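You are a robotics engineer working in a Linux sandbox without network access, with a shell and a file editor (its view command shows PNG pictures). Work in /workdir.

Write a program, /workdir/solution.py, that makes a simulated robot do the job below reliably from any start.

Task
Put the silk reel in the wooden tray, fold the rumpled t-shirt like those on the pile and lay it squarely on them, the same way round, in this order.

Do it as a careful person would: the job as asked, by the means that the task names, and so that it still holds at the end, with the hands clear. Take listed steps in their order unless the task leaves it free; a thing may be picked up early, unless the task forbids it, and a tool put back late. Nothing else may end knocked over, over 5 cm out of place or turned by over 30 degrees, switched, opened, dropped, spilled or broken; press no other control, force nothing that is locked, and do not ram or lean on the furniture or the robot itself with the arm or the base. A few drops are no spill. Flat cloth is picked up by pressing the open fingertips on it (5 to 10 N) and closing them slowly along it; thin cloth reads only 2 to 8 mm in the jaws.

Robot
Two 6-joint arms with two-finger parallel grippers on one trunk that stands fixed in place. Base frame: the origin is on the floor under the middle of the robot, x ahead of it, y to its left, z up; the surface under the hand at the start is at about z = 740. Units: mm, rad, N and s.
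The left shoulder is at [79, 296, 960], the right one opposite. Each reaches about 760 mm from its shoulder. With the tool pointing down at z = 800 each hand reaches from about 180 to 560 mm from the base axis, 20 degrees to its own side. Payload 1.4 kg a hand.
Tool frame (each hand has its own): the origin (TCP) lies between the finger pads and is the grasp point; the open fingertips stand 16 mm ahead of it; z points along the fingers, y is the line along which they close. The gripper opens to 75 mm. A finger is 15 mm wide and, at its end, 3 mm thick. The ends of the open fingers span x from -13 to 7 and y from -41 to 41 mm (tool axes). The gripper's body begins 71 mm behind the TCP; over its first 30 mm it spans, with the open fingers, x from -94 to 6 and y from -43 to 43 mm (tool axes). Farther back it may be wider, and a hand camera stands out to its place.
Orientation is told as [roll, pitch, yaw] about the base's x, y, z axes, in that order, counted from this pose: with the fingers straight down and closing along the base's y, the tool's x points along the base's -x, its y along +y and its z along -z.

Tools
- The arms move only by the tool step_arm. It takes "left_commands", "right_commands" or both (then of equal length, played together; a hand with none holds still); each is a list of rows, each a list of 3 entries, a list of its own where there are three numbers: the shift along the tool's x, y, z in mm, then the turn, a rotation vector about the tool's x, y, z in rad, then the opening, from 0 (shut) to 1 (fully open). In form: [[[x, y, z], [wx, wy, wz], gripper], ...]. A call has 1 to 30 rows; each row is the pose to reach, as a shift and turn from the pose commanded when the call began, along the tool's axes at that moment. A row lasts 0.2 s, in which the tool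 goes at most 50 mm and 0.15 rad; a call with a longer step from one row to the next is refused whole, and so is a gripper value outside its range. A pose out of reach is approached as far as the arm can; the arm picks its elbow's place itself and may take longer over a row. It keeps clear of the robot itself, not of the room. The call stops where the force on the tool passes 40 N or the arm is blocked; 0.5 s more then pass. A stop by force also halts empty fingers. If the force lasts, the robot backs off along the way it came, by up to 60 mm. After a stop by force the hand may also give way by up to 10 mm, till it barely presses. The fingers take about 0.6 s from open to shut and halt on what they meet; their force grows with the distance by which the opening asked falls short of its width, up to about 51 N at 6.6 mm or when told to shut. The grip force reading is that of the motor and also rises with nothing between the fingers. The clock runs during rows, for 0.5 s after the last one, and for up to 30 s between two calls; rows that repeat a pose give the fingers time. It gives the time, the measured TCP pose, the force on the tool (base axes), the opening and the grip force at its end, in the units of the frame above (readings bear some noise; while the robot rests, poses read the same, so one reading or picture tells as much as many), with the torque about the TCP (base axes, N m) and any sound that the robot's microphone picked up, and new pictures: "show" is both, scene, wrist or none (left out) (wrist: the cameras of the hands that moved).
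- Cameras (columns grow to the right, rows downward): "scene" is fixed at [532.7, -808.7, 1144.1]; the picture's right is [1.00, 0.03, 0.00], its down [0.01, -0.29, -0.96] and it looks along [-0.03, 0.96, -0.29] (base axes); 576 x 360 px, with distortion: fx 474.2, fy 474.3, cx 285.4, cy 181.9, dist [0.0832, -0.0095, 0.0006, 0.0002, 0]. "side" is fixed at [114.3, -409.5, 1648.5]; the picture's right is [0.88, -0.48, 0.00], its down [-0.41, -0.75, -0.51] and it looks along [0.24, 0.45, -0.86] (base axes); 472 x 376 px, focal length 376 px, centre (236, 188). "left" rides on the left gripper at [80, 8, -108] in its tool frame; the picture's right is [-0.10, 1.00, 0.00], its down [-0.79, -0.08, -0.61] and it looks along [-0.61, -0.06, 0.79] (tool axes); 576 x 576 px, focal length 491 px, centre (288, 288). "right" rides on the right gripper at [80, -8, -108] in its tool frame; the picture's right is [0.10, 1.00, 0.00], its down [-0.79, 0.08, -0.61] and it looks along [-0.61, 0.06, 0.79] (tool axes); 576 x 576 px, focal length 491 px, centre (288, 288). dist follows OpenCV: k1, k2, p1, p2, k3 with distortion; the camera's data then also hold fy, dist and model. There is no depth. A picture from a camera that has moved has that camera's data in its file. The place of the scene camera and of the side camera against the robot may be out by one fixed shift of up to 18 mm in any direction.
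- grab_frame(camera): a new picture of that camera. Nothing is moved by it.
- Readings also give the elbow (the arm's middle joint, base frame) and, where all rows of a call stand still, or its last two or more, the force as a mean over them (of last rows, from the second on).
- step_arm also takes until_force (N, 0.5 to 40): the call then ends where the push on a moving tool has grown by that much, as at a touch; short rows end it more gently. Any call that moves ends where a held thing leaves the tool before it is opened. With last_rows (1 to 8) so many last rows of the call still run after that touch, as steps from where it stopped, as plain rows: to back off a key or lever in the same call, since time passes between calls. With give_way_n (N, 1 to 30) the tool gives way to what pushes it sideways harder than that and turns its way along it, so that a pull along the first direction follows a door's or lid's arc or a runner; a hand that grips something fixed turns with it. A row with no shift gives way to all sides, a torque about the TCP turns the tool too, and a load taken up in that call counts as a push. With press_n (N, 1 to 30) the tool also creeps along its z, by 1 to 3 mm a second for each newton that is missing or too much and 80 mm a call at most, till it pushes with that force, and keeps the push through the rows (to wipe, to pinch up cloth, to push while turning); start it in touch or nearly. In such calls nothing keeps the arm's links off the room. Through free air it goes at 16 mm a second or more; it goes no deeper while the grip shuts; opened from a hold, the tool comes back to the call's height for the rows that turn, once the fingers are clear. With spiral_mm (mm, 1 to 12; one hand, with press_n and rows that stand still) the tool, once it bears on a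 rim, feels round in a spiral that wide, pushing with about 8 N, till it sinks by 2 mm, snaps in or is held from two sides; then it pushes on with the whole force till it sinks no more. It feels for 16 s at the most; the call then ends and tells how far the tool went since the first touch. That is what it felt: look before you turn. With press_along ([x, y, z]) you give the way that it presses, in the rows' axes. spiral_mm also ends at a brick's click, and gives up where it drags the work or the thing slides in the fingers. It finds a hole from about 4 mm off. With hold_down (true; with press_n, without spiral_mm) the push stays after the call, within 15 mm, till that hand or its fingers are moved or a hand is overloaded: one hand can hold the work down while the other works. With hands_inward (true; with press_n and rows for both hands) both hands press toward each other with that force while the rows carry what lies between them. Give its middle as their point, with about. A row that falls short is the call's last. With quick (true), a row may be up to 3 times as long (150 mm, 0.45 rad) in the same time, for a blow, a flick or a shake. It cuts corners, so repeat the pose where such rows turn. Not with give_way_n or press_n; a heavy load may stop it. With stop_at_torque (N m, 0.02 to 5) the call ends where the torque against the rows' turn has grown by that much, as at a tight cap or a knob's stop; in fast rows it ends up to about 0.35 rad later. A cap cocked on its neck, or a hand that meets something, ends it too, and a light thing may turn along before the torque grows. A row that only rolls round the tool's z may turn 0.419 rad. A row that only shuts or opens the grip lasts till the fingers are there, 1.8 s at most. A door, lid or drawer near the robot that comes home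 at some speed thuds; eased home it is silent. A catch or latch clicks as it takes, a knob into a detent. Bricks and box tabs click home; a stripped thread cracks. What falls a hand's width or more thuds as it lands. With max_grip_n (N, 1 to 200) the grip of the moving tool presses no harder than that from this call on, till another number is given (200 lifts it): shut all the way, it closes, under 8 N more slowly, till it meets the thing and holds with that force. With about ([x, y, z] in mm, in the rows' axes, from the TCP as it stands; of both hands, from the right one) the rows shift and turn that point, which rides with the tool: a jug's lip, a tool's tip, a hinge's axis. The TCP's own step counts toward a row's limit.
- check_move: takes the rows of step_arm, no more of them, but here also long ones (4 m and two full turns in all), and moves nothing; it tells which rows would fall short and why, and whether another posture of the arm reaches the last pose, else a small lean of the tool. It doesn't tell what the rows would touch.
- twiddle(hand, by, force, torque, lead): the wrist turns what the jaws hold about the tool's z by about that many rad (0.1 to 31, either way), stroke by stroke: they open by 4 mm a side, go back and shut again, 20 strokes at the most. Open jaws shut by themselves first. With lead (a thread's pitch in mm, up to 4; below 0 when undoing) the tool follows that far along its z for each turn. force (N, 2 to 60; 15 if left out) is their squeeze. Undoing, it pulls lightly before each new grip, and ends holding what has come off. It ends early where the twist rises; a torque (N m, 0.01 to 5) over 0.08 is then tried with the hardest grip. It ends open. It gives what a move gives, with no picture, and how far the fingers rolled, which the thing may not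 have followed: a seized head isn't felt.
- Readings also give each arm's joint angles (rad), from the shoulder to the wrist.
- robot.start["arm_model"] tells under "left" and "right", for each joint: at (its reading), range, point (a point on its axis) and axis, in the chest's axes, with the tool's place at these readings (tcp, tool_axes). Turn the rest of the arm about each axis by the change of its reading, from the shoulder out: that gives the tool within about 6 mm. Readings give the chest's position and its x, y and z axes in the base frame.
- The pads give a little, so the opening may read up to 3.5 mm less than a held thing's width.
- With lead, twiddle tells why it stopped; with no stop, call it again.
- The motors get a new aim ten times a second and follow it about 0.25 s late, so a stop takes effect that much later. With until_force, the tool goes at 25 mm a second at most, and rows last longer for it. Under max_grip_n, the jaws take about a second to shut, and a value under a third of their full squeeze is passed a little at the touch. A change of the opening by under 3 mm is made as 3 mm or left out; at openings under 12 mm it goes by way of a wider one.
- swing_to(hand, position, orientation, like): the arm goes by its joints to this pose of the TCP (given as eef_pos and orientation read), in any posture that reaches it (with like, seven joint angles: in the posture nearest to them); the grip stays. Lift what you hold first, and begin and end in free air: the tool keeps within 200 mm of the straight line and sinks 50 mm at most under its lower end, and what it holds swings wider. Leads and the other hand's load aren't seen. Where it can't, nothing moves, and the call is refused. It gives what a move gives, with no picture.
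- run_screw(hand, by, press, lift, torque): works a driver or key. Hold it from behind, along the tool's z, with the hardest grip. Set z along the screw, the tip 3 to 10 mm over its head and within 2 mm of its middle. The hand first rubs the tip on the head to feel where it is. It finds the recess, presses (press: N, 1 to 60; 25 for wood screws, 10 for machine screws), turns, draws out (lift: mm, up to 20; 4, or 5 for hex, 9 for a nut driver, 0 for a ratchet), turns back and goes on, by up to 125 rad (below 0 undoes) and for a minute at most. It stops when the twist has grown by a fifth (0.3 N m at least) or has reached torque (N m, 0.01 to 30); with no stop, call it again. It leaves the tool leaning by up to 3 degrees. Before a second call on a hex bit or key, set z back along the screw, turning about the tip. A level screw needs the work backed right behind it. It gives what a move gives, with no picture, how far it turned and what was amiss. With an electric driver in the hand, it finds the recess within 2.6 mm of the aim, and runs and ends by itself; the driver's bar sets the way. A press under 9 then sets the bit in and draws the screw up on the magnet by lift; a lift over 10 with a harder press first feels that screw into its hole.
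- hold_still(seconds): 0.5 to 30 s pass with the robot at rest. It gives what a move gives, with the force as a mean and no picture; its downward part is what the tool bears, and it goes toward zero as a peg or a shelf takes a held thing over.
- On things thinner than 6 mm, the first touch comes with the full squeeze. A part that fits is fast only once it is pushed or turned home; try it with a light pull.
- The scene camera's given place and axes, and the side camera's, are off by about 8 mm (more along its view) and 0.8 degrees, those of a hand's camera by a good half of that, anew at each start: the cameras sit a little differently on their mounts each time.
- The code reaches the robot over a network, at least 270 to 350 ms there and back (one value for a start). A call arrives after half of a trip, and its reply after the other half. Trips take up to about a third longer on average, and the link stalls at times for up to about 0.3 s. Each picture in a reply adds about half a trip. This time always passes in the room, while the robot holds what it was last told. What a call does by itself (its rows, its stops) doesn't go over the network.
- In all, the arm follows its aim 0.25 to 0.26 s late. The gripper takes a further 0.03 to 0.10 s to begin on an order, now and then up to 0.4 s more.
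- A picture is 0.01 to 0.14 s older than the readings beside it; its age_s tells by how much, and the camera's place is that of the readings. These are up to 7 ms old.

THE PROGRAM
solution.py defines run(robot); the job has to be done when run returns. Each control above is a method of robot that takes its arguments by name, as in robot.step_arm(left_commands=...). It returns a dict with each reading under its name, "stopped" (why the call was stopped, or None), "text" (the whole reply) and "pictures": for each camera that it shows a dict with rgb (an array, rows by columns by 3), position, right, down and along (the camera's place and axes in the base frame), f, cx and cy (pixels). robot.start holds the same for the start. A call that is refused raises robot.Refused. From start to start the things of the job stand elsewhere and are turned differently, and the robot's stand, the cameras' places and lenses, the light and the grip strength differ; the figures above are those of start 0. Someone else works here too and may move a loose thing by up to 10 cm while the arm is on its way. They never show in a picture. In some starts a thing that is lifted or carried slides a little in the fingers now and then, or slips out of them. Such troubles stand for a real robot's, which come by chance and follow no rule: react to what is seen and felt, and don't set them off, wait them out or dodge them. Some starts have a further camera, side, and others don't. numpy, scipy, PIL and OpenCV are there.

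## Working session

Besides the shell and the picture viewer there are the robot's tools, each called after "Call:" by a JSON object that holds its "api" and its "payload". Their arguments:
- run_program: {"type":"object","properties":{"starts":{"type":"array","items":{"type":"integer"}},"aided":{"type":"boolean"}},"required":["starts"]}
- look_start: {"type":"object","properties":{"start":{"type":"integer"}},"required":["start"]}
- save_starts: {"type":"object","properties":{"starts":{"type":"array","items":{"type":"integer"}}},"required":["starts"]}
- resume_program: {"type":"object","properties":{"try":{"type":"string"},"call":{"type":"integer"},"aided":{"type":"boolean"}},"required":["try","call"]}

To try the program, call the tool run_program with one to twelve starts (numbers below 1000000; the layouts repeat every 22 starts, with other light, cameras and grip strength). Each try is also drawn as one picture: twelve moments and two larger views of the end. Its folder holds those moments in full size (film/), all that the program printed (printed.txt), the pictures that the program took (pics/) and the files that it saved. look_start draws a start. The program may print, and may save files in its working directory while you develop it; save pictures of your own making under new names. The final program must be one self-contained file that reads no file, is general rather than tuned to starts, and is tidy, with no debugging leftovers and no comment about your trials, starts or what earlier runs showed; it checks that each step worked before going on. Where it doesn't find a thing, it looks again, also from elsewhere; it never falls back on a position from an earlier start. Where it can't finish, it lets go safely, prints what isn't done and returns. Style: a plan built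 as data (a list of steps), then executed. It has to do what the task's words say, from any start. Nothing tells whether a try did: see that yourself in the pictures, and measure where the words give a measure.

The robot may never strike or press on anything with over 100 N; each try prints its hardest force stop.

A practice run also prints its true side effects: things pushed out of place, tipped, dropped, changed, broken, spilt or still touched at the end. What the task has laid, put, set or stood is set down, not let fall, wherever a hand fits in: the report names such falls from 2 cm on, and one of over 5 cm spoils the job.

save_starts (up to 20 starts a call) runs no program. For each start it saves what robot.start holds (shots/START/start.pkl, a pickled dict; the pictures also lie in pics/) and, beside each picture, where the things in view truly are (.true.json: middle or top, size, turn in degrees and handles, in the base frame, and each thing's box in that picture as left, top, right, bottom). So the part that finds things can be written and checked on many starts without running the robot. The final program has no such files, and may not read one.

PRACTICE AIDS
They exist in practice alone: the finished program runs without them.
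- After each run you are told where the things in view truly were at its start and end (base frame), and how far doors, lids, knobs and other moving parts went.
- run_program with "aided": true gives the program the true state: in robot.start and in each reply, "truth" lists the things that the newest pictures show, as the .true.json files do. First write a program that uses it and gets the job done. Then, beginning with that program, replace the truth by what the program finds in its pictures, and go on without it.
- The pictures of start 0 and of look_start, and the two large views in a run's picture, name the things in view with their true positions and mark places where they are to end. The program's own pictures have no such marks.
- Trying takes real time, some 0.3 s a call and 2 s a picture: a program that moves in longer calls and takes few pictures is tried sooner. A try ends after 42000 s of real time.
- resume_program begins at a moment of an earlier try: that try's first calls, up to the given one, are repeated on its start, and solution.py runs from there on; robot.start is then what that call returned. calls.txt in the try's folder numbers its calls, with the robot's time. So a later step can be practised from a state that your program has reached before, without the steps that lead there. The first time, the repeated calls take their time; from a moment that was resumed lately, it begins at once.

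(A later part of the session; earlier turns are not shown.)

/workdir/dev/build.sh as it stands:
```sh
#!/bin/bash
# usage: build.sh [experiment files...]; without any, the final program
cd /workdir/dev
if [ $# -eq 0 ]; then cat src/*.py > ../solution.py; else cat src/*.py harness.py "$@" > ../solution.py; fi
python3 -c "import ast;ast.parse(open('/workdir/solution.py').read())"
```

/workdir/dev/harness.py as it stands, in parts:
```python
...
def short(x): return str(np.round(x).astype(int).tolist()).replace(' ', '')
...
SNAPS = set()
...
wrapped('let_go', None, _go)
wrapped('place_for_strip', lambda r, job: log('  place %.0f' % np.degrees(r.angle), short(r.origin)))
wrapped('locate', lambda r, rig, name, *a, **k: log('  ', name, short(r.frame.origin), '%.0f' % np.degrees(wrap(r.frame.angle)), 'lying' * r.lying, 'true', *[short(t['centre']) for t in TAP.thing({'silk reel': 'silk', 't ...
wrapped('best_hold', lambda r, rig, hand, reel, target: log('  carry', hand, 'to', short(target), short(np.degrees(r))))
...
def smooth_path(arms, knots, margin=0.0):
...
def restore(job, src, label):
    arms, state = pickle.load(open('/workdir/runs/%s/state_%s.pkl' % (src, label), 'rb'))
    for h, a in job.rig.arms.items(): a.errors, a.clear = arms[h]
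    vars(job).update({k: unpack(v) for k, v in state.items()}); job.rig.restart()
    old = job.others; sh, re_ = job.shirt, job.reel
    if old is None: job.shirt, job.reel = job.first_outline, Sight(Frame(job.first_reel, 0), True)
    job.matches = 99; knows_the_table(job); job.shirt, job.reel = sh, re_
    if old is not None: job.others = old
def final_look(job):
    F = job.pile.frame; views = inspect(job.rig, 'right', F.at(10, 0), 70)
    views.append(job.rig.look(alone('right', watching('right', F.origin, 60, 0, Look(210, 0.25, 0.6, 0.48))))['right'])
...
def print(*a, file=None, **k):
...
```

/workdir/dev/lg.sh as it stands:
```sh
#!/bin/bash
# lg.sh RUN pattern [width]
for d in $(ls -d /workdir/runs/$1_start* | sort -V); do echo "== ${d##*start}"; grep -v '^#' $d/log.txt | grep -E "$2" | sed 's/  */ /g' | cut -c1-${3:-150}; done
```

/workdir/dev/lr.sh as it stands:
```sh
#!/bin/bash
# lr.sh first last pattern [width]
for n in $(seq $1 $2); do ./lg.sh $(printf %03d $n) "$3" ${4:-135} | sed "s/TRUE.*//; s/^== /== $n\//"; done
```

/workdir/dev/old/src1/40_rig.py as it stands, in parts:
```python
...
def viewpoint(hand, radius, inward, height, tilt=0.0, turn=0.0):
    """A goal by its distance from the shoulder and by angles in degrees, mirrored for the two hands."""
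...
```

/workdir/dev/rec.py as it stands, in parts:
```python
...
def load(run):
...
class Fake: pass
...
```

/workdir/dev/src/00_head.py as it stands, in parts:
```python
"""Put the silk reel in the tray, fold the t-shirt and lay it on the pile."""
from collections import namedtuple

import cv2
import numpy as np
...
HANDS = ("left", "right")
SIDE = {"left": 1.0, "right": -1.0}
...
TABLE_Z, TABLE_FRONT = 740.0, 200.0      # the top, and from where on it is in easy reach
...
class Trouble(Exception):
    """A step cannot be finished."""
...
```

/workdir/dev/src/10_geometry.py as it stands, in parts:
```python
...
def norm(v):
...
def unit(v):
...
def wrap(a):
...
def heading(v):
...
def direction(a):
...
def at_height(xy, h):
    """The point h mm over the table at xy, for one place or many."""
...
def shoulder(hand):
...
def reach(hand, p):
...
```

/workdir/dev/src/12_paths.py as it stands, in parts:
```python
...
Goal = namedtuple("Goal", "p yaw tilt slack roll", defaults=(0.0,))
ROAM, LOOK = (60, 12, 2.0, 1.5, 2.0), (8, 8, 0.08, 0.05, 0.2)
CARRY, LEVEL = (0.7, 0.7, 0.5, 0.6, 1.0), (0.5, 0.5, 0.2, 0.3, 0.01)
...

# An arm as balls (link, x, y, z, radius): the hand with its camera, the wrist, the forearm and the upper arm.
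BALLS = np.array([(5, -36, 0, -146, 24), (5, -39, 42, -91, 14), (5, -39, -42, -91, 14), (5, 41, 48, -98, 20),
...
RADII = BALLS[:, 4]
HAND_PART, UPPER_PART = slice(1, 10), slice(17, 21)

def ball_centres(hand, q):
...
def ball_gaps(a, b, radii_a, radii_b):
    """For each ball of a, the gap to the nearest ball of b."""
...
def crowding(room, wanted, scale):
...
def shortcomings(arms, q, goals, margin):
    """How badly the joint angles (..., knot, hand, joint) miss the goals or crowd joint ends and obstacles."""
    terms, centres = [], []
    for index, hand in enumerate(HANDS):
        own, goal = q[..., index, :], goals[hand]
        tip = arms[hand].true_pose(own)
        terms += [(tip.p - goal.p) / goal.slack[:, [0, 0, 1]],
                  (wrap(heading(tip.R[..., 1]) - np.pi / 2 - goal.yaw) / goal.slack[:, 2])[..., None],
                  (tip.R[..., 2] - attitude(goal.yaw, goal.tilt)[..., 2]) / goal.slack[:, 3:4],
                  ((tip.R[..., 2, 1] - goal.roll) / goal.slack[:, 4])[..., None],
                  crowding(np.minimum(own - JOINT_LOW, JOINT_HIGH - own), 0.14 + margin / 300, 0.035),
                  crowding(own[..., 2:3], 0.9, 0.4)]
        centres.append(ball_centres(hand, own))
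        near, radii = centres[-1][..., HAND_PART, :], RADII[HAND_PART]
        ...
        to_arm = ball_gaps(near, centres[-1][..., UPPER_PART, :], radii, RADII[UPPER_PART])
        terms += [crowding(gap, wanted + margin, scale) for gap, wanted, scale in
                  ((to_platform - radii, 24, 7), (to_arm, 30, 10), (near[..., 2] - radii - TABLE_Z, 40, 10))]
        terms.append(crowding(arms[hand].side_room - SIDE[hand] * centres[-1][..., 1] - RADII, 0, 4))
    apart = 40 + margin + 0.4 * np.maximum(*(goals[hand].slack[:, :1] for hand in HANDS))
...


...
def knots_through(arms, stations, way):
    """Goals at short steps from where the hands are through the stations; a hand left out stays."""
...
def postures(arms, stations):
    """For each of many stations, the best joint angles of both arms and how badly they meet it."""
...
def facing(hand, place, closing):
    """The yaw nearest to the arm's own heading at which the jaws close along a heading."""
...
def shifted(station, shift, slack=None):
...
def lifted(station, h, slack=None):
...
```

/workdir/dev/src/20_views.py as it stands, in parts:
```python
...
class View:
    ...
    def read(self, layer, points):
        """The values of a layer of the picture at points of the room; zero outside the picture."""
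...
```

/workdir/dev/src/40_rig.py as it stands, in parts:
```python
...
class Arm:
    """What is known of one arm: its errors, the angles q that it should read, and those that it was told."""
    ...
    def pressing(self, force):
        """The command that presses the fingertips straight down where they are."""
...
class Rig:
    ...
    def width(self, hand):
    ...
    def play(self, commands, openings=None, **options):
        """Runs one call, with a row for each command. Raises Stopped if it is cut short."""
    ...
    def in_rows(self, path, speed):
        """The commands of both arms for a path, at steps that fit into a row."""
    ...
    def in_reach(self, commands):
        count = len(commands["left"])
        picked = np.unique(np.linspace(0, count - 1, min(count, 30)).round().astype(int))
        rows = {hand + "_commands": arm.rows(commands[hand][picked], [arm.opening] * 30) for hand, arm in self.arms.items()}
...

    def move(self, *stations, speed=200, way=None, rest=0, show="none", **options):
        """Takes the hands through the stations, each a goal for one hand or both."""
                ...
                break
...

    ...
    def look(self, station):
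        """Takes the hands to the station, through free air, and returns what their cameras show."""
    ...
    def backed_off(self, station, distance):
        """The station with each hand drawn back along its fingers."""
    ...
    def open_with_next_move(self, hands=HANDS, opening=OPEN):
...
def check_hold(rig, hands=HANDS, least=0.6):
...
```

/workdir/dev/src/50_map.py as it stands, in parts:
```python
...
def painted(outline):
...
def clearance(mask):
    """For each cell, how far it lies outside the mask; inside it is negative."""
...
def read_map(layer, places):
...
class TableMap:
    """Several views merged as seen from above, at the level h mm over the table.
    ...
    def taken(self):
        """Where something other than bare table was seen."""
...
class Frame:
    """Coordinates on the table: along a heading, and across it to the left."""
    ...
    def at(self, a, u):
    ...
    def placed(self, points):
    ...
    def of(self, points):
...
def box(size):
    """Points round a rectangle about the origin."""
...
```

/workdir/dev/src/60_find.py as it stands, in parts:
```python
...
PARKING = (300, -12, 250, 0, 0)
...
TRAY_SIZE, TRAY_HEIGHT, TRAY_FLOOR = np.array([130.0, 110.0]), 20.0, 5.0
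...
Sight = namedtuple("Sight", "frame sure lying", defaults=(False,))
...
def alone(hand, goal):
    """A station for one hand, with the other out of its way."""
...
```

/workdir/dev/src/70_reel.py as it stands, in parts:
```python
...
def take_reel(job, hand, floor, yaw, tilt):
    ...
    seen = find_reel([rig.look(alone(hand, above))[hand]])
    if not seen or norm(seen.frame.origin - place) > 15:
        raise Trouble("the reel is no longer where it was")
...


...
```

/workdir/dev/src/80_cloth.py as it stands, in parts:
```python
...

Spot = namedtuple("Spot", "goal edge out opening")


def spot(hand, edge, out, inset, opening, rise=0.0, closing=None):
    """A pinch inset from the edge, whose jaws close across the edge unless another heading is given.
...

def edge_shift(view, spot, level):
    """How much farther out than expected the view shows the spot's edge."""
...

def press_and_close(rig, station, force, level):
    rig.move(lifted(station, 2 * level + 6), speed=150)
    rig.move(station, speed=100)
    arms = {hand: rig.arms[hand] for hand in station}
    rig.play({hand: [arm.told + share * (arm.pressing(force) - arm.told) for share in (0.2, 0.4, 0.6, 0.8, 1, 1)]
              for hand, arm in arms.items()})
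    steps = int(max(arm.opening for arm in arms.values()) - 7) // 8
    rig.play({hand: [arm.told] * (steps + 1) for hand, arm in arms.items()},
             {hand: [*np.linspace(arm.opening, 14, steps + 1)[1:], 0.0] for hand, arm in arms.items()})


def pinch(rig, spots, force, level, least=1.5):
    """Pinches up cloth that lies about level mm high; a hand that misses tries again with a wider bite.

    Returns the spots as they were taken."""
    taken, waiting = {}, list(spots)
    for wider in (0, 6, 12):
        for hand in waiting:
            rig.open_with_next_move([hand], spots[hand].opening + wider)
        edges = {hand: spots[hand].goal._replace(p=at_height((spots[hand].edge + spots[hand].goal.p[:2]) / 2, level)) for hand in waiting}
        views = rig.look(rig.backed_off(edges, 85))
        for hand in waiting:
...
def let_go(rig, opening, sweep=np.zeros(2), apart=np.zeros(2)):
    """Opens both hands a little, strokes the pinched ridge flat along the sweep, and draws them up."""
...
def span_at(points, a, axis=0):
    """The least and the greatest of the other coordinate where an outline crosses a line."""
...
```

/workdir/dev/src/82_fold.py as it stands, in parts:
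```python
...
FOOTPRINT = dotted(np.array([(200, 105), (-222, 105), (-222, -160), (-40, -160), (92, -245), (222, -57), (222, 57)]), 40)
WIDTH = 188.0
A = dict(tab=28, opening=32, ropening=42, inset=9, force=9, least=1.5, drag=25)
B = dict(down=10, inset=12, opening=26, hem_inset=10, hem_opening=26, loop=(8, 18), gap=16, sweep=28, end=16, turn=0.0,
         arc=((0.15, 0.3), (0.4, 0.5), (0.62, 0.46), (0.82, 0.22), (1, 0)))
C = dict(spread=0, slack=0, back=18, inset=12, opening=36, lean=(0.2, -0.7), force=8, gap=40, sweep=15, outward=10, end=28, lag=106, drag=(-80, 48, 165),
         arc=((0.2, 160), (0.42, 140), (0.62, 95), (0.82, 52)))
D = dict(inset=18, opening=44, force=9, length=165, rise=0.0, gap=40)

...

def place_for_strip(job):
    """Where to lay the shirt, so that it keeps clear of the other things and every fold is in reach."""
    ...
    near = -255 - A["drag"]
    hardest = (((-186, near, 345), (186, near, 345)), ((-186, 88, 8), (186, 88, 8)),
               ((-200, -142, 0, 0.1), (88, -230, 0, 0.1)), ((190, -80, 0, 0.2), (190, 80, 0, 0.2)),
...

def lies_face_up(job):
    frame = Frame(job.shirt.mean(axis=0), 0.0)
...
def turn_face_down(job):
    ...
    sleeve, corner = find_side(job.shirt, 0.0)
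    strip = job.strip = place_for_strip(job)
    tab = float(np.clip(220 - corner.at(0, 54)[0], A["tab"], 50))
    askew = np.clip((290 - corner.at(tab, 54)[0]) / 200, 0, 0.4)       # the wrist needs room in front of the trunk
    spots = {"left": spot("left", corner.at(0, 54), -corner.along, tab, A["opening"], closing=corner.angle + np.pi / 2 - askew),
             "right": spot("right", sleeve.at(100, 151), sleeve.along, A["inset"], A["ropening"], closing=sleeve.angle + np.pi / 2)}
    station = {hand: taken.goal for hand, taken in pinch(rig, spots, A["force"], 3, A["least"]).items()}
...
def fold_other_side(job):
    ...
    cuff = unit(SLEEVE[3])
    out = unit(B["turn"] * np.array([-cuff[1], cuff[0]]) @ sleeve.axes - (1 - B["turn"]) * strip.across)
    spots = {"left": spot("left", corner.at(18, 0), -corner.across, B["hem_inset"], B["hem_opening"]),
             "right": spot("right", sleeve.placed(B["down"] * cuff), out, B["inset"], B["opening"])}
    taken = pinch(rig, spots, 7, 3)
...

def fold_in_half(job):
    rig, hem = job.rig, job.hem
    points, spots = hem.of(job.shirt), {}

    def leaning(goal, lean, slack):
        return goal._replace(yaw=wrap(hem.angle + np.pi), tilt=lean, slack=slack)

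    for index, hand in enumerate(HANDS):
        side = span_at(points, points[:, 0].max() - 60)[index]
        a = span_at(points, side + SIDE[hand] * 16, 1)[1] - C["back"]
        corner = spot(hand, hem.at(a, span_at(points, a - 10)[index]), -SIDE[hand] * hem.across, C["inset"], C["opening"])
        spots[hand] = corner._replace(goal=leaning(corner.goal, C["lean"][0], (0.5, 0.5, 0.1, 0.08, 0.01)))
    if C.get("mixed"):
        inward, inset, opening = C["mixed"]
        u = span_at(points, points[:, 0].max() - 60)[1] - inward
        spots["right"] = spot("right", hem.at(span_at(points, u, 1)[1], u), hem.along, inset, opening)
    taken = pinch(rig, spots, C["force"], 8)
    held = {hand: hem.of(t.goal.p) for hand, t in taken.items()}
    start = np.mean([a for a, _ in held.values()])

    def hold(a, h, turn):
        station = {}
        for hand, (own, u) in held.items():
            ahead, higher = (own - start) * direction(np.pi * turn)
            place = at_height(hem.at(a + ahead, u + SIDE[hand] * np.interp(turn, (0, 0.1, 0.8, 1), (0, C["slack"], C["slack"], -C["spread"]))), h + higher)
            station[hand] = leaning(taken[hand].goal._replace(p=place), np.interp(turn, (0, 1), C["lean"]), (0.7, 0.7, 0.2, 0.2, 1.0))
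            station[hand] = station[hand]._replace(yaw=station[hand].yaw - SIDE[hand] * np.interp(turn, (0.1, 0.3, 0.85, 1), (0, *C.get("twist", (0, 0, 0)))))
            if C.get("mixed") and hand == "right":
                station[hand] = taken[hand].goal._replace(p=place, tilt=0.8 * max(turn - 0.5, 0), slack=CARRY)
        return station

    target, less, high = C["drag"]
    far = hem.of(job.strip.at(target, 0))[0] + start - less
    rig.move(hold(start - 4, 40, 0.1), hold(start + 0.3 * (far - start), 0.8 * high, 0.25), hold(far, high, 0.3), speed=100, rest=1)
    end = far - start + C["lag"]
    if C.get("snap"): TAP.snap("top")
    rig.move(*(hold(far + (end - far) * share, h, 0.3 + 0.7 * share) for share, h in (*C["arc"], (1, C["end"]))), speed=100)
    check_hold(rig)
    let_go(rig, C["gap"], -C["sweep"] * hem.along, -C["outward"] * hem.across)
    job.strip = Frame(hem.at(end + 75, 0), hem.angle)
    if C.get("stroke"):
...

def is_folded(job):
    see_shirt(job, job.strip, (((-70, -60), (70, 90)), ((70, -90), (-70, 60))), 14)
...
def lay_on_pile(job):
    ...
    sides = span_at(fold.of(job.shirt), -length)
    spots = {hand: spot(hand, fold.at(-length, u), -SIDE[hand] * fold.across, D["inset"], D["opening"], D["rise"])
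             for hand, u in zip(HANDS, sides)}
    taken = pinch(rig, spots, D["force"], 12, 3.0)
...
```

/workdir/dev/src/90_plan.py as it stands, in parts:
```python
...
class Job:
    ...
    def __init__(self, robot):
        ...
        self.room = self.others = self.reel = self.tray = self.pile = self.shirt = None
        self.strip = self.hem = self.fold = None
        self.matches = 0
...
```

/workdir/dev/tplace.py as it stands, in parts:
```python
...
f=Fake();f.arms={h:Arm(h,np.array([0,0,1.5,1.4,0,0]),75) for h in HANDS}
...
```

```bash
cd /workdir/dev && python3 - <<'E'
def edit(p,*pairs):
    s=open(p).read()
    for a,b in pairs:
        assert a in s,(p,a[:60]); s=s.replace(a,b)
    open(p,'w').write(s)
def between(p,a,b,new):
    s=open(p).read(); i=s.index(a); j=s.index(b,i) if b else len(s); open(p,'w').write(s[:i]+new+s[j:])
open('ed.py','w').write('''def edit(p,*pairs):
    s=open(p).read()
    for a,b in pairs:
        assert a in s,(p,a[:60]); s=s.replace(a,b)
    open(p,'w').write(s)
def between(p,a,b,new):
    s=open(p).read(); i=s.index(a); j=s.index(b,i) if b else len(s); open(p,'w').write(s[:i]+new+s[j:])
''')
edit('src/12_paths.py',
("HAND_PART, UPPER_PART = slice(1, 10), slice(17, 21)","HAND_PART, UPPER_PART = slice(0, 10), slice(17, 21)"),
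("the hand with its camera, the wrist","the fingers, the hand with its camera, the wrist"),
('''        terms += [crowding(gap, wanted + margin, scale) for gap, wanted, scale in
                  ((to_platform - radii, 24, 7), (to_arm, 30, 10), (near[..., 2] - radii - TABLE_Z, 40, 10))]
''','''        to_shoulder = np.linalg.norm(np.maximum(near - shoulder(hand), [-np.inf, -np.inf, 0]), axis=-1)
        terms += [crowding(gap, wanted + margin, scale) for gap, wanted, scale in
                  ((to_platform - radii, 24, 7), (to_shoulder - radii, 92, 7), (to_arm, 30, 10),
                   ((near[..., 2] - radii)[..., 1:] - TABLE_Z, 40, 10))]
'''))
between('src/40_rig.py','    def move(self','        count = len(commands["left"])\n        rows = np.minimum','''    def plan(self, stations, way, speed):
        """The knots, path and commands of the first way on which the arms keep well apart, else of the best one."""
        detours, best, widest = [()], None, -np.inf
        if way is ROAM:
            parked = {hand: viewpoint(hand, *PARKING) for hand in stations[0]}
            detours += [(parked,)] + [(parked, {hand: goal}) for hand, goal in stations[0].items() if len(parked) > 1]
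        for margin, detour in product((0, 12, 28), detours):
            knots = knots_through(self.arms, (*detour, *stations), way)
            path = smooth_path(self.arms, knots, margin)
            commands = self.in_rows(path, speed)
            gap = ball_gaps(*(ball_centres(hand, commands[hand]) for hand in HANDS), RADII, RADII).min()
            if gap > widest + 3 and self.in_reach(commands):
                best, widest = (knots, path, commands), gap
            if widest > 15:
                break
        if not best:
            raise Trouble("the arms find no way")
        return best

    def move(self, *stations, speed=200, way=None, rest=0, show="none", **options):
        """Takes the hands through the stations, each a goal for one hand or both."""
        knots, path, commands = self.plan(stations, way, speed)
''')
edit('src/00_head.py',("from collections import namedtuple\n","from collections import namedtuple\nfrom itertools import product\n"))
edit('src/70_reel.py',("norm(seen.frame.origin - place) > 15","norm(seen.frame.origin - place) > 24"))
edit('src/80_cloth.py',("views = rig.look(rig.backed_off(edges, 85))","views = rig.look(shifted(rig.backed_off(edges, 85), 0, HOVER))"),
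('Spot = namedtuple("Spot", "goal edge out opening")','Spot = namedtuple("Spot", "goal edge out opening")\nHOVER = (4, 4, 0.2, 0.12, 0.06)'))
between('src/82_fold.py','def place_for_strip','def lies_face_up','''def efforts(arms, frames, pairs):
    """For each frame, how hard the hands find pairs of places (along, across, height) in it; at height 0 they pinch."""
    def goal(hand, frame, a, u, h):
        slack = (1, 1, 0.15, 0.12, 0.02) if h == 0 else (2, 2, 0.5 if h < 200 else 9, 0.8, 2)
        return Goal(at_height(frame.at(a, u), h), wrap(frame.angle + np.pi), 0.1, slack)

    return sum(postures(arms, [{hand: goal(hand, frame, *place) for hand, place in zip(HANDS, pair)} for frame in frames])[1]
               for pair in pairs)


def place_for_strip(job):
    """Where to lay the shirt and where to draw its hem to, clear of the other things and with every fold in reach."""
    others = job.others | (painted(job.tray.frame.placed(box(TRAY_SIZE))) > 0)
    frames = [Frame(middle, np.radians(angle)) for angle in range(-175, -100, 10)
              for middle in np.mgrid[440:561:20, -110:111:20].reshape(2, -1).T]
    costs = crowding(read_map(clearance(others), np.array([f.placed(FOOTPRINT) for f in frames])).min(axis=1), 30, 8)
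    costs += [crowding(f.at(186, -255 - A["drag"])[0], 220, 12) for f in frames]
    hopeful = np.argsort(costs)[:160]
    costs = costs[hopeful] + efforts(job.rig.arms, [frames[i] for i in hopeful], HARDEST_AT_FIRST)
    choices = [(costs[i], frames[hopeful[i]], a) for i in np.argsort(costs)[:50] for a in (-115, -85, -55, -25)]
    hems = [Frame(frame.at(a, 0), frame.angle) for _, frame, a in choices]
    best = np.argmin([choice[0] for choice in choices] + efforts(job.rig.arms, hems, HARDEST_AT_LAST))
    return choices[best][1], hems[best].origin


''')
edit('src/82_fold.py',
('WIDTH = 188.0\n','''WIDTH = 182.0
HARDEST_AT_FIRST = [((-186, -270, 345), (186, -270, 345)), ((-186, 88, 208), (186, 88, 208)),
                    ((-200, -142, 0), (88, -230, 0)), ((-180, -142, 85), (108, -230, 85)), ((190, -80, 0), (190, 80, 0))]
HARDEST_AT_LAST = [((360, -80, 165), (360, 80, 165)), ((55, -82, 0), (55, 82, 0))]
'''),
("least=1.5, drag=25)","least=1.5, drag=15)"),
('    strip = job.strip = place_for_strip(job)\n','    job.strip, job.landing = place_for_strip(job)\n    strip = job.strip\n'),
('askew = np.clip((290 - corner.at(tab, 54)[0]) / 200, 0, 0.4) ','askew = np.clip((290 - corner.at(tab, 54)[0]) / 300, 0, 0.15) '),
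('''    spots = {"left": spot("left", corner.at(0, 54)''','''    far = np.clip((reach("right", sleeve.at(100, 151)) - 600) / 80, 0, 1)       # slanting fingers need a wider bite
    spots = {"left": spot("left", corner.at(0, 54)'''),
('A["inset"], A["ropening"],','A["inset"] - 3 * far, A["ropening"] + 14 * far,'))
between('src/82_fold.py','C = dict(','D = dict(','''C = dict(back=18, inset=12, opening=36, force=8, gap=40, sweep=15, outward=10, end=28, lag=112, less=48, high=165, aside=6,
         stroke=(24, 75, 45, 30, "right"), arc=((0.2, 160), (0.42, 140), (0.62, 95), (0.82, 52)))
''')
between('src/82_fold.py','def fold_in_half','def is_folded','''def fold_in_half(job):
    rig, hem = job.rig, job.hem
    points, spots, yaw = hem.of(job.shirt), {}, wrap(hem.angle + np.pi)
    for index, hand in enumerate(HANDS):
        side = span_at(points, points[:, 0].max() - 60)[index]
        a = span_at(points, side + SIDE[hand] * 16, 1)[1] - C["back"]
        corner = spot(hand, hem.at(a, span_at(points, a - 10)[index]), -SIDE[hand] * hem.across, C["inset"], C["opening"])
        spots[hand] = corner._replace(goal=corner.goal._replace(yaw=yaw, tilt=0.2))
    held = {hand: hem.of(taken.goal.p) for hand, taken in pinch(rig, spots, C["force"], 8).items()}
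    start, aside = np.mean(list(held.values()), axis=0)

    def hold(a, h, turn):
        station = {}
        for hand, (own, u) in held.items():
            ahead, higher = (own - start) * direction(np.pi * turn)
            place = at_height(hem.at(a + ahead, u + turn * (C["aside"] - C.get("centre", 0) * aside)), h + higher)
            station[hand] = Goal(place, yaw, 0.2 - C.get("lean", 0.5) * turn, (0.7, 0.7, 0.2, 0.4, 1.0))
        return station

    far, high = hem.of(job.landing)[0] + start - C["less"], C["high"]
    rig.move(hold(start - 4, 40, 0.1), hold(start + 0.3 * (far - start), 0.8 * high, 0.25), hold(far, high, 0.3), speed=100, rest=1)
    end = far - start + C["lag"]
    rig.move(*(hold(far + (end - far) * share, h, 0.3 + 0.7 * share) for share, h in (*C["arc"], (1, C["end"]))), speed=100)
    check_hold(rig)
    let_go(rig, C["gap"], -C["sweep"] * hem.along, -C["outward"] * hem.across)
    job.strip = Frame(hem.at(end + 55, 0), hem.angle)
    h, behind, beyond, opening, hand = C["stroke"]
    stroke(rig, hand, hem.at(end + behind, C["aside"]), hem.at(end - beyond, C["aside"]), h, opening)


def stroke(rig, hand, start, end, h, opening):
    """Draws the fingertips lightly along the top of the cloth, which turns the collar over and smooths the front."""
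    along = unit(end - start)
    way = [{hand: Goal(at_height(place, z), facing(hand, end, heading(along) + np.pi / 2), 0.1, (1, 0.5, 0.2, 0.5, 0.05))}
           for place, z in ((start - 15 * along, 85), (start, h), (end, h), (end + 15 * along, 85))]
    rig.open_with_next_move([hand], opening)
    rig.move(alone(hand, way[0][hand]), way=ROAM)
    rig.move(*way[1:], speed=100)
    rig.open_with_next_move()


''')
edit('src/90_plan.py',("self.strip = self.hem = self.fold = None","self.strip = self.landing = self.hem = self.fold = None"))
edit('harness.py',("np.degrees(r.angle), short(r.origin)))\nwrapped('locate'","np.degrees(r[0].angle), short(r[0].origin), 'hem to %.0f' % r[0].of(r[1])[0]))\nwrapped('locate'"),
("    if old is not None: job.others = old\n","    if old is not None: job.others = old\n    if job.landing is None and job.strip: job.landing = job.strip.at(-60, 0)\n"))
E
./build.sh x1.py; cat tplace.py | head -30
```

```text
from rec import *
log=print
exec(open('xcommon.py').read());exec(open('xfold.py').read())
f=Fake();f.arms={h:Arm(h,np.array([0,0,1.5,1.4,0,0]),75) for h in HANDS}
for START in range(22):
    t=time.time();m,p=obstacles_true(None);print(START,p,end=' ');strip_place(f,m)
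print(time.time()-t)
```

```bash
cd /workdir/dev && python3 - <<'E'
from ed import *
edit('src/82_fold.py',('(2, 2, 0.5 if h < 200 else 9, 0.8, 2)','(2, 2, 2, 0.8, 2)'),('((-186, 88, 208), (186, 88, 208))','((-186, 88, 8), (186, 88, 8))'))
E
cat > tplace.py <<'E'
from rec import *
def unpack(x):
    if not isinstance(x, tuple): return x
    if x[0] == 'M': m = TableMap.__new__(TableMap); vars(m).update(x[1]); return m
    return Frame(*x[1:]) if x[0] == 'F' else Sight(unpack(x[1]), *x[2:])
for d in sorted(glob.glob('/workdir/runs/054_start*'),key=lambda d:int(d.split('start')[1])):
    job=Fake(); vars(job).update({k:unpack(v) for k,v in pickle.load(open(d+'/state_S.pkl','rb'))[1].items()})
    job.rig=Fake(); job.rig.arms={h:Arm(h,np.array([0,0,1.5,1.4,0,0]),75) for h in HANDS}
    for a in job.rig.arms.values(): a.side_room=600
    t=time.time(); F,L=place_for_strip(job); H=Frame(L,F.angle); t=time.time()-t
    print(d.split('start')[1],'%.0f'%np.degrees(F.angle),F.origin,'%.0f'%F.of(L)[0],'pile',job.pile.frame.origin.round(),np.round([efforts(job.rig.arms,[F],[p])[0] for p in HARDEST_AT_FIRST]+[efforts(job.rig.arms,[H],[p])[0] for p in HARDEST_AT_LAST]),'D reach %.0f %.0f'%(reach('left',H.at(55,-82)),reach('right',H.at(55,82))),'%.0fs'%t)
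E
python3 tplace.py
```

```text
0 -135 [520.  70.] -25 pile [ 335. -267.] [ 0.  1.  1.  0. 11.  0. 10.] D reach 427 576 5s
1 -125 [540. 110.] -25 pile [ 350. -217.] [ 0.  1.  1.  0. 10.  0. 20.] D reach 430 629 5s
2 -135 [540.  50.] -25 pile [ 324. -276.] [ 0.  1.  1.  0. 11.  0. 11.] D reach 454 583 5s
3 -135 [560.  30.] -25 pile [ 350. -362.] [ 0.  3.  2.  0. 11.  0. 13.] D reach 481 592 5s
5 -135 [520.  70.] -25 pile [ 336. -267.] [ 0.  1.  1.  0. 11.  0. 10.] D reach 427 576 5s
9 -135 [540.  30.] -25 pile [ 343. -417.] [ 0.  1.  1.  0. 11.  0. 12.] D reach 464 574 5s
11 -125 [540.  90.] -25 pile [ 337. -223.] [ 0.  1.  0.  0.  9.  0. 19.] D reach 438 618 5s
13 -135 [520. -30.] -25 pile [ 379. -464.] [ 0.  1.  0.  0.  9.  0. 11.] D reach 481 532 5s
15 -135 [540.  30.] -25 pile [ 343. -362.] [ 0.  1.  1.  0. 11.  0. 12.] D reach 464 574 5s
17 -135 [560.  30.] -25 pile [ 387. -372.] [ 0.  3.  2.  0. 11.  0. 13.] D reach 481 592 5s
19 -125 [540. 110.] -25 pile [ 383. -217.] [ 0.  1.  1.  0. 10.  0. 20.] D reach 430 629 5s
20 -135 [520. -30.] -25 pile [ 385. -412.] [ 0.  1.  0.  0.  9.  0. 11.] D reach 481 532 5s
```

```bash
cd /workdir/dev && python3 - <<'E'
from ed import *
edit('src/82_fold.py',('for a in (-115, -85, -55, -25)]','for a in (-85, -55, -25, 5)]'))
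edit('harness.py',('job.strip.at(-60, 0)','job.strip.at(-10, 0)'))
E
cat > queue.txt <<'E'
054_start20 B CD TRIES=1;SNAPS={'D'}
054_start9 B CD TRIES=1;SNAPS={'D'};C.update(stroke=(24,75,45,60,'right'),lean=0)
E
./build.sh x1.py
```

```text
(no output)
```

Call:
{"api": "resume_program", "payload": {"try": "054_start20", "call": 101, "aided": true}}

```text
start 20: the program ran to its end; ended at 316 s after 76 calls; force stops 0; side effects: none; picture: runs/061_start20/film.png
truly, at the start (base frame, mm): silk reel middle [573.0, -294.0, 761.0], turned 109.0 degrees; wooden tray top [333.0, 214.0, 744.0], turned -97.0 degrees; rumpled t-shirt middle [443.0, -1.0, 748.0], its own corners (two of the hem, then the upper outer ends) [[357.0, 144.0, 742.0], [251.0, -89.0, 742.0], [508.0, -235.0, 743.0], [481.0, 202.0, 741.0]], the middle of its top edge [618.0, 7.0, 742.0], 68% lying open; folded yellow t-shirt middle [388.0, -417.0, 771.0], turned -89.0 degrees; folded yellow t-shirt middle [399.0, -424.0, 750.0], turned -91.0 degrees; wooden tray middle [333.0, 214.0, 750.0], turned -97.0 degrees
truly, at the end (base frame, mm): silk reel middle [335.0, 221.0, 766.0], turned 172.0 degrees; wooden tray top [333.0, 214.0, 744.0], turned -97.0 degrees; rumpled t-shirt middle [369.0, -413.0, 797.0], its own corners (two of the hem, then the upper outer ends) [[476.0, -357.0, 801.0], [457.0, -444.0, 791.0], [357.0, -384.0, 799.0], [406.0, -407.0, 791.0]], the middle of its top edge [376.0, -414.0, 815.0], 27% lying open; folded yellow t-shirt middle [388.0, -417.0, 771.0], turned -89.0 degrees; wooden tray middle [333.0, 214.0, 750.0], turned -97.0 degrees; folded yellow t-shirt middle [399.0, -424.0, 750.0], turned -91.0 degrees
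```

Call:
{"api": "resume_program", "payload": {"try": "054_start9", "call": 118, "aided": true}}

```text
start 9: the program ran to its end; ended at 332 s after 67 calls; force stops 0; side effects: none; picture: runs/062_start9/film.png
truly, at the start (base frame, mm): silk reel middle [542.0, -431.0, 761.0], turned -139.0 degrees; wooden tray top [340.0, 280.0, 744.0], turned -100.0 degrees; rumpled t-shirt middle [365.0, -30.0, 748.0], its own corners (two of the hem, then the upper outer ends) [[290.0, 121.0, 742.0], [167.0, -103.0, 742.0], [412.0, -268.0, 743.0], [418.0, 170.0, 741.0]], the middle of its top edge [540.0, -35.0, 742.0], 67% lying open; folded yellow t-shirt middle [338.0, -417.0, 771.0], turned -89.0 degrees; folded yellow t-shirt middle [349.0, -424.0, 750.0], turned -91.0 degrees; wooden tray middle [340.0, 280.0, 750.0], turned -100.0 degrees; shoulder piece middle [222.0, -705.0, 753.0], turned -77.0 degrees; neck disc middle [319.0, -705.0, 744.0], turned -90.0 degrees
truly, at the end (base frame, mm): silk reel middle [336.0, 288.0, 766.0], turned -41.0 degrees; wooden tray top [340.0, 280.0, 744.0], turned -100.0 degrees; rumpled t-shirt middle [318.0, -437.0, 798.0], its own corners (two of the hem, then the upper outer ends) [[391.0, -425.0, 783.0], [365.0, -490.0, 791.0], [297.0, -434.0, 798.0], [322.0, -398.0, 786.0]], the middle of its top edge [442.0, -412.0, 783.0], 31% lying open; folded yellow t-shirt middle [338.0, -417.0, 771.0], turned -89.0 degrees; folded yellow t-shirt middle [349.0, -424.0, 750.0], turned -91.0 degrees; neck disc middle [319.0, -705.0, 744.0], turned -90.0 degrees
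```

```bash
cd /workdir/dev && ./lr.sh 61 62 'pinch|hold|SAYS|CHECK|Error|seen|end|down|stop|pile' 150; python3 cs.py 61 62 'o_*_c.jpg,s_*Dhold.jpg,o_999*,w_999*' 4 320 260,180,130,130
```

```text
== 61/20
 pinch l+2 r+0 l off[5,-7,2] ang[45,22,-2] w3.4 r off[-5,4,-2] ang[44,2,2] w4.6
 hold l off[4,-3,1] ang[46,-13,-6] w3.0 r off[-5,2,-1] ang[45,11,-6] w4.2
 seen 4 area 39 a -125..72 [-76,115] [-100,115] [-99,113] [-98,110] sides [191,183,208,184] top 61 
 pile [384,-413] 3 true [388,-417,771]
42 step_arm real 46 t 263.0 w 14.8 14.4 stopped in row 4 (right hand): the held thing left the tool; the commanded pose is now the measured one {'stop
 pinch l+8 r+2 l-10 l off[9,-5,-4] ang[53,-11,-2] w7.6
 hold l off[-1,0,-7] ang[41,24,-17] w7.2 r off[-3,0,-3] ang[42,33,7] w7.2
 down l off[-3,0,1] ang[5,53,-51] w6.8 r off[0,0,1] ang[5,25,0] w6.1
 end sides [173,207,181,172] top 93 
== 62/9
 pinch l+4 r-2 l off[7,-7,1] ang[54,20,-2] w3.1 r off[-8,2,-1] ang[53,4,2] w2.9
 hold l off[6,-6,4] ang[54,8,-4] w2.9 r off[-8,3,-2] ang[54,25,-5] w2.9
 seen 4 area 44 a -148..87 [-91,98] [-99,112] [-97,114] [-93,117] sides [190,198,202,213] top 37 
 pile [344,-420] 3 true [338,-417,771]
 pinch l-0 r-2 l off[17,-4,5] ang[-106,34,4] w5.5 r off[-7,7,3] ang[51,31,2] w6.5
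 hold l off[0,-1,-3] ang[-123,39,15] w4.9 r off[-5,-1,-5] ang[56,35,1] w6.2
 down l off[-3,-3,8] ang[-173,6,51] w4.9 r off[-3,2,-1] ang[6,22,2] w6.2
56 CHECK left hand would fall short: row 26 (row 26: joint 6 at its end (1 is at the shoulder); short by 20.0 mm and 4.259 rad; another posture of the
57 CHECK left hand would fall short: row 19 (row 19: joint 6 at its end (1 is at the shoulder); short by 38.0 mm and 4.224 rad; another posture of the
58 CHECK left hand would fall short: row 19 (row 19: joint 6 at its end (1 is at the shoulder); short by 38.0 mm and 4.224 rad; another posture of the
59 CHECK left hand would fall short: row 19 (row 19: joint 6 at its end (1 is at the shoulder); short by 38.0 mm and 4.224 rad; another posture of the
60 CHECK left hand would fall short: row 26 (row 26: joint 6 at its end (1 is at the shoulder); short by 20.0 mm and 4.259 rad; another posture of the
61 CHECK left hand would fall short: row 19 (row 19: joint 6 at its end (1 is at the shoulder); short by 38.0 mm and 4.224 rad; another posture of the
62 CHECK left hand would fall short: row 19 (row 19: joint 6 at its end (1 is at the shoulder); short by 38.0 mm and 4.224 rad; another posture of the
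63 CHECK left hand would fall short: row 19 (row 19: joint 6 at its end (1 is at the shoulder); short by 38.0 mm and 4.224 rad; another posture of the
64 CHECK left hand would fall short: row 26 (row 26: joint 6 at its end (1 is at the shoulder); short by 19.0 mm and 4.294 rad; another posture of the
65 CHECK left hand would fall short: row 20 (row 20: joint 6 at its end (1 is at the shoulder); short by 9.0 mm and 4.328 rad; another posture of the 
66 CHECK left hand would fall short: row 20 (row 20: joint 6 at its end (1 is at the shoulder); short by 19.0 mm and 4.294 rad; another posture of the
67 CHECK left hand would fall short: row 20 (row 20: joint 6 at its end (1 is at the shoulder); short by 19.0 mm and 4.276 rad; another posture of the
6
```

View /workdir/dev/t.png

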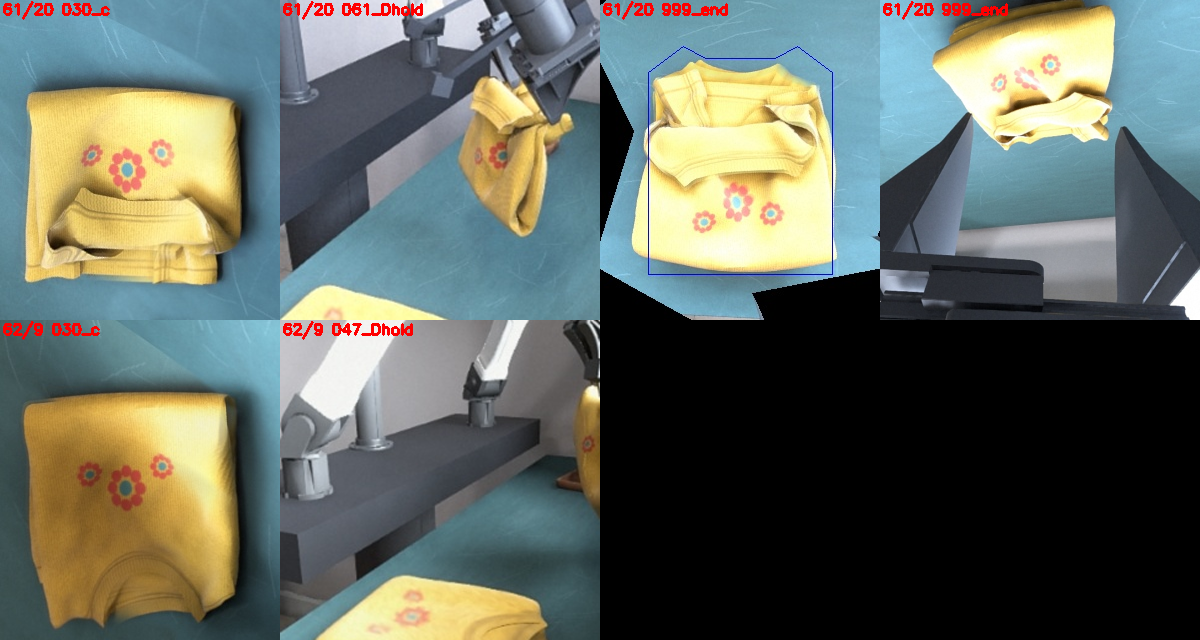

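```bash
cd /workdir/dev && python3 - <<'E'
from ed import *
edit('src/82_fold.py',('stroke=(24, 75, 45, 30, "right")','stroke=(24, 80, 58, 60, "left"), trail=-0.35'),
('facing(hand, end, heading(along) + np.pi / 2), 0.1, (1, 0.5, 0.2, 0.5, 0.05))}','heading(along), C["trail"], (1, 0.5, 0.2, 0.2, 0.03))}'),
('0.2 - C.get("lean", 0.5) * turn','0.2 - C.get("lean", 0) * turn'),
('''    spots = {hand: spot(hand, fold.at(-length, u), -SIDE[hand] * fold.across, D["inset"], D["opening"], D["rise"])
''','''    spots = {hand: spot(fold.at(-length, u), -SIDE[hand] * fold.across, D["inset"], D["opening"], wrap(fold.angle + np.pi))
'''),
('''        corner = spot(hand, hem.at(a, span_at(points, a - 10)[index]), -SIDE[hand] * hem.across, C["inset"], C["opening"])
        spots[hand] = corner._replace(goal=corner.goal._replace(yaw=yaw, tilt=0.2))
''','''        spots[hand] = spot(hem.at(a, span_at(points, a - 10)[index]), -SIDE[hand] * hem.across, C["inset"], C["opening"], yaw)
'''),
('spot("left", corner.at(0, 54), -corner.along, tab, A["opening"], closing=corner.angle + np.pi / 2 - askew)','spot(corner.at(0, 54), -corner.along, tab, A["opening"], wrap(corner.angle - askew))'),
('spot("right", sleeve.at(100, 151), sleeve.along, A["inset"] - 3 * far, A["ropening"] + 14 * far, closing=sleeve.angle + np.pi / 2)','spot(sleeve.at(100, 151), sleeve.along, A["inset"] - 3 * far, A["ropening"] + 14 * far, wrap(sleeve.angle))'),
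('''    out = unit(B["turn"] * np.array([-cuff[1], cuff[0]]) @ sleeve.axes - (1 - B["turn"]) * strip.across)
''',''),
('spot("left", corner.at(18, 0), -corner.across, B["hem_inset"], B["hem_opening"])','spot(corner.at(18, 0), -corner.across, B["hem_inset"], B["hem_opening"], wrap(corner.angle + np.pi))'),
('spot("right", sleeve.placed(B["down"] * cuff), out, B["inset"], B["opening"])','spot(sleeve.placed(B["down"] * cuff), -strip.across, B["inset"], B["opening"], wrap(strip.angle + np.pi))'),
(' turn=0.0,',''),(' rise=0.0,',''))
between('src/80_cloth.py','def spot(','def edge_shift','''def spot(edge, out, inset, opening, yaw):
    return Spot(Goal(at_height(edge - inset * out, 0), yaw, 0.1, LEVEL), edge, out, opening)


''')
between('src/80_cloth.py','def press_and_close','def pinch(','''def press_and_close(rig, station, force, level):
    """Presses the open fingertips on the cloth and closes them along it; takes that up again if a layer slips."""
    rig.move(lifted(station, 2 * level + 6), speed=150)
    arms = {hand: rig.arms[hand] for hand in station}
    for _ in range(3):
        try:
            rig.move(station, speed=100)
            rig.play({hand: [arm.told + share * (arm.pressing(force) - arm.told) for share in (0.2, 0.4, 0.6, 0.8, 1, 1)]
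                      for hand, arm in arms.items()})
            steps = max(int(max(arm.opening for arm in arms.values()) - 7) // 8, 0)
            return rig.play({hand: [arm.told] * (steps + 1) for hand, arm in arms.items()},
                            {hand: [*np.linspace(arm.opening, 14, steps + 1)[1:], 0.0] for hand, arm in arms.items()})
        except Stopped as stop:
            if "left the tool" not in str(stop):
                raise
            for hand, arm in arms.items():
                arm.opening = rig.width(hand) * (rig.width(hand) > 12)


''')
E
cat > queue.txt <<'E'
054_start20 B CD TRIES=1;SNAPS={'D'}
054_start9 B CD TRIES=1;SNAPS={'D'}
054_start19 B CD TRIES=1;SNAPS={'D'}
E
./build.sh x1.py; timeout 500 python3 fake.py 9 2>&1 | tail -3; grep -E 'SAYS|FAILED|Error|JUMP|place' /tmp/dry_start9/log.txt | cut -c1-150
```

```text
  place -135 [540,-10] hem to 5
   JUMP 0.94 [1, 0, 4] 9
```

```bash
cd /workdir/dev && python3 - <<'E'
from ed import *
edit('src/80_cloth.py',('''{hand: [*np.linspace(arm.opening, 14, steps + 1)[1:], 0.0] for hand, arm in arms.items()})''','''{hand: [*np.linspace(arm.opening, min(arm.opening, 14), steps + 1)[1:], 0.0]
                             for hand, arm in arms.items()})'''))
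E
./build.sh x1.py
```

```text
(no output)
```

Call:
{"api": "resume_program", "payload": {"try": "054_start20", "call": 101, "aided": true}}

```text
start 20: the program ran to its end; ended at 299 s after 60 calls; force stops 0; side effects: none; picture: runs/063_start20/film.png
truly, at the start (base frame, mm): silk reel middle [573.0, -294.0, 761.0], turned 109.0 degrees; wooden tray top [333.0, 214.0, 744.0], turned -97.0 degrees; rumpled t-shirt middle [443.0, -1.0, 748.0], its own corners (two of the hem, then the upper outer ends) [[357.0, 144.0, 742.0], [251.0, -89.0, 742.0], [508.0, -235.0, 743.0], [481.0, 202.0, 741.0]], the middle of its top edge [618.0, 7.0, 742.0], 68% lying open; folded yellow t-shirt middle [388.0, -417.0, 771.0], turned -89.0 degrees; folded yellow t-shirt middle [399.0, -424.0, 750.0], turned -91.0 degrees; wooden tray middle [333.0, 214.0, 750.0], turned -97.0 degrees
truly, at the end (base frame, mm): silk reel middle [335.0, 221.0, 766.0], turned 172.0 degrees; wooden tray top [333.0, 214.0, 744.0], turned -97.0 degrees; rumpled t-shirt middle [369.0, -433.0, 798.0], its own corners (two of the hem, then the upper outer ends) [[399.0, -466.0, 783.0], [450.0, -468.0, 784.0], [364.0, -433.0, 786.0], [371.0, -382.0, 792.0]], the middle of its top edge [492.0, -405.0, 783.0], 31% lying open; folded yellow t-shirt middle [388.0, -417.0, 771.0], turned -89.0 degrees; wooden tray middle [333.0, 214.0, 750.0], turned -97.0 degrees; folded yellow t-shirt middle [399.0, -424.0, 750.0], turned -91.0 degrees
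```

Call:
{"api": "resume_program", "payload": {"try": "054_start9", "call": 118, "aided": true}}

```text
start 9: the program ran to its end; ended at 343 s after 61 calls; force stops 0; side effects: none; picture: runs/064_start9/film.png
truly, at the start (base frame, mm): silk reel middle [542.0, -431.0, 761.0], turned -139.0 degrees; wooden tray top [340.0, 280.0, 744.0], turned -100.0 degrees; rumpled t-shirt middle [365.0, -30.0, 748.0], its own corners (two of the hem, then the upper outer ends) [[290.0, 121.0, 742.0], [167.0, -103.0, 742.0], [412.0, -268.0, 743.0], [418.0, 170.0, 741.0]], the middle of its top edge [540.0, -35.0, 742.0], 67% lying open; folded yellow t-shirt middle [338.0, -417.0, 771.0], turned -89.0 degrees; folded yellow t-shirt middle [349.0, -424.0, 750.0], turned -91.0 degrees; wooden tray middle [340.0, 280.0, 750.0], turned -100.0 degrees; shoulder piece middle [222.0, -705.0, 753.0], turned -77.0 degrees; neck disc middle [319.0, -705.0, 744.0], turned -90.0 degrees
truly, at the end (base frame, mm): silk reel middle [336.0, 288.0, 766.0], turned -41.0 degrees; wooden tray top [340.0, 280.0, 744.0], turned -100.0 degrees; rumpled t-shirt middle [334.0, -422.0, 795.0], its own corners (two of the hem, then the upper outer ends) [[432.0, -371.0, 789.0], [366.0, -477.0, 787.0], [346.0, -403.0, 798.0], [353.0, -420.0, 787.0]], the middle of its top edge [439.0, -411.0, 783.0], 29% lying open; wooden tray middle [340.0, 280.0, 750.0], turned -100.0 degrees; folded yellow t-shirt middle [338.0, -417.0, 771.0], turned -89.0 degrees; folded yellow t-shirt middle [349.0, -424.0, 750.0], turned -91.0 degrees; neck disc middle [319.0, -705.0, 744.0], turned -90.0 degrees
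```

Call:
{"api": "resume_program", "payload": {"try": "054_start19", "call": 120, "aided": true}}

```text
start 19: the program ran to its end; ended at 335 s after 58 calls; force stops 0; side effects: none; picture: runs/065_start19/film.png
truly, at the start (base frame, mm): silk reel middle [572.0, -228.0, 761.0], turned -115.0 degrees; wooden tray top [401.0, 534.0, 744.0], turned -55.0 degrees; rumpled t-shirt middle [431.0, 155.0, 748.0], its own corners (two of the hem, then the upper outer ends) [[353.0, 304.0, 742.0], [236.0, 77.0, 742.0], [484.0, -82.0, 743.0], [480.0, 356.0, 741.0]], the middle of its top edge [607.0, 154.0, 742.0], 67% lying open; shoulder piece middle [272.0, -505.0, 753.0], turned -77.0 degrees; neck disc middle [369.0, -505.0, 744.0], turned -90.0 degrees; folded yellow t-shirt middle [388.0, -217.0, 771.0], turned -89.0 degrees; folded yellow t-shirt middle [399.0, -224.0, 750.0], turned -91.0 degrees; wooden tray middle [401.0, 534.0, 750.0], turned -55.0 degrees; form slice middle [368.0, -622.0, 753.0], turned -95.0 degrees; form slice middle [468.0, -622.0, 753.0], turned -97.0 degrees
truly, at the end (base frame, mm): silk reel middle [398.0, 538.0, 766.0], turned -37.0 degrees; wooden tray top [401.0, 534.0, 744.0], turned -55.0 degrees; rumpled t-shirt middle [373.0, -226.0, 795.0], its own corners (two of the hem, then the upper outer ends) [[415.0, -247.0, 783.0], [432.0, -264.0, 783.0], [381.0, -203.0, 790.0], [430.0, -132.0, 755.0]], the middle of its top edge [495.0, -230.0, 783.0], 31% lying open; folded yellow t-shirt middle [393.0, -217.0, 771.0], turned -98.0 degrees; folded yellow t-shirt middle [400.0, -229.0, 750.0], turned -95.0 degrees; wooden tray middle [401.0, 534.0, 750.0], turned -55.0 degrees
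```

```bash
cd /workdir/dev && ./lr.sh 63 65 'pinch|hold|SAYS|CHECK|Error|seen|end|down|stop' 130; python3 cs.py 63 65 'o_*_c.jpg,o_999*,s_*end.jpg' 6 300 230,270,130,90
```

```text
== 63/20
 pinch l+2 r+0 l off[5,-6,1] ang[45,16,-2] w3.4 r off[-5,4,-1] ang[44,-5,2] w5.3
 hold l off[-1,-2,-2] ang[45,11,-2] w3.0 r off[-5,1,-1] ang[45,19,5] w4.6
 seen 4 area 45 a -152..75 [-103,102] [-107,114] [-108,109] [-109,103] sides [204,187,208,214] top 35 
 pinch l-4 r+2 l off[7,-5,-1] ang[43,8,-2] w4.9 r off[-3,5,1] ang[39,22,1] w6.5
 hold l off[-2,-1,-4] ang[41,29,-12] w4.9 r off[-3,0,-3] ang[42,33,7] w6.5
 down l off[-3,-3,1] ang[2,52,-46] w4.9 r off[0,2,-1] ang[4,23,1] w6.5
 end sides [188,200,202,213] top 90 
== 64/9
 pinch l+4 r-2 l off[7,-9,1] ang[54,16,-2] w2.3 r off[-7,2,-1] ang[53,0,2] w3.9
 hold l off[7,-7,6] ang[53,9,-4] w2.1 r off[-3,1,1] ang[53,26,-5] w3.6
 seen 4 area 43 a -142..82 [-96,107] [-100,111] [-99,112] [-97,115] sides [189,193,201,203] top 39 
 pinch l-0 r-0 l off[8,-8,4] ang[51,14,-3] w6.5 r off[-6,6,4] ang[54,33,2] w4.9
 hold l off[-1,0,-4] ang[57,28,-21] w4.4 r off[-5,3,-8] ang[57,41,10] w4.7
 down l off[-7,-4,5] ang[4,45,-45] w4.4 r off[-1,5,-1] ang[5,24,2] w4.7
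 end sides [191,188,202,195] top 88 
== 65/19
 pinch l-2 r+2 l off[5,-6,1] ang[24,9,-2] w4.3 r off[0,4,2] ang[11,-12,1] w4.3
 hold l off[1,-1,0] ang[23,16,-4] w4.1 r off[-2,0,2] ang[22,20,5] w3.8
 seen 4 area 44 a -153..75 [-98,94] [-105,108] [-105,106] [-110,101] sides [194,193,201,201] top 43 
 pinch l+2 r-0 l off[5,-11,3] ang[19,1,-3] w5.1 r off[-1,10,4] ang[20,20,2] w6.5
 hold l off[0,-1,-1] ang[16,32,-8] w4.9 r off[-1,4,-3] ang[19,26,7] w6.5
 down l off[-3,-3,2] ang[-6,33,-9] w4.6 r off[-3,1,-2] ang[-7,21,0] w6.2
 end sides [178,199,185,198] top 85 
9
```

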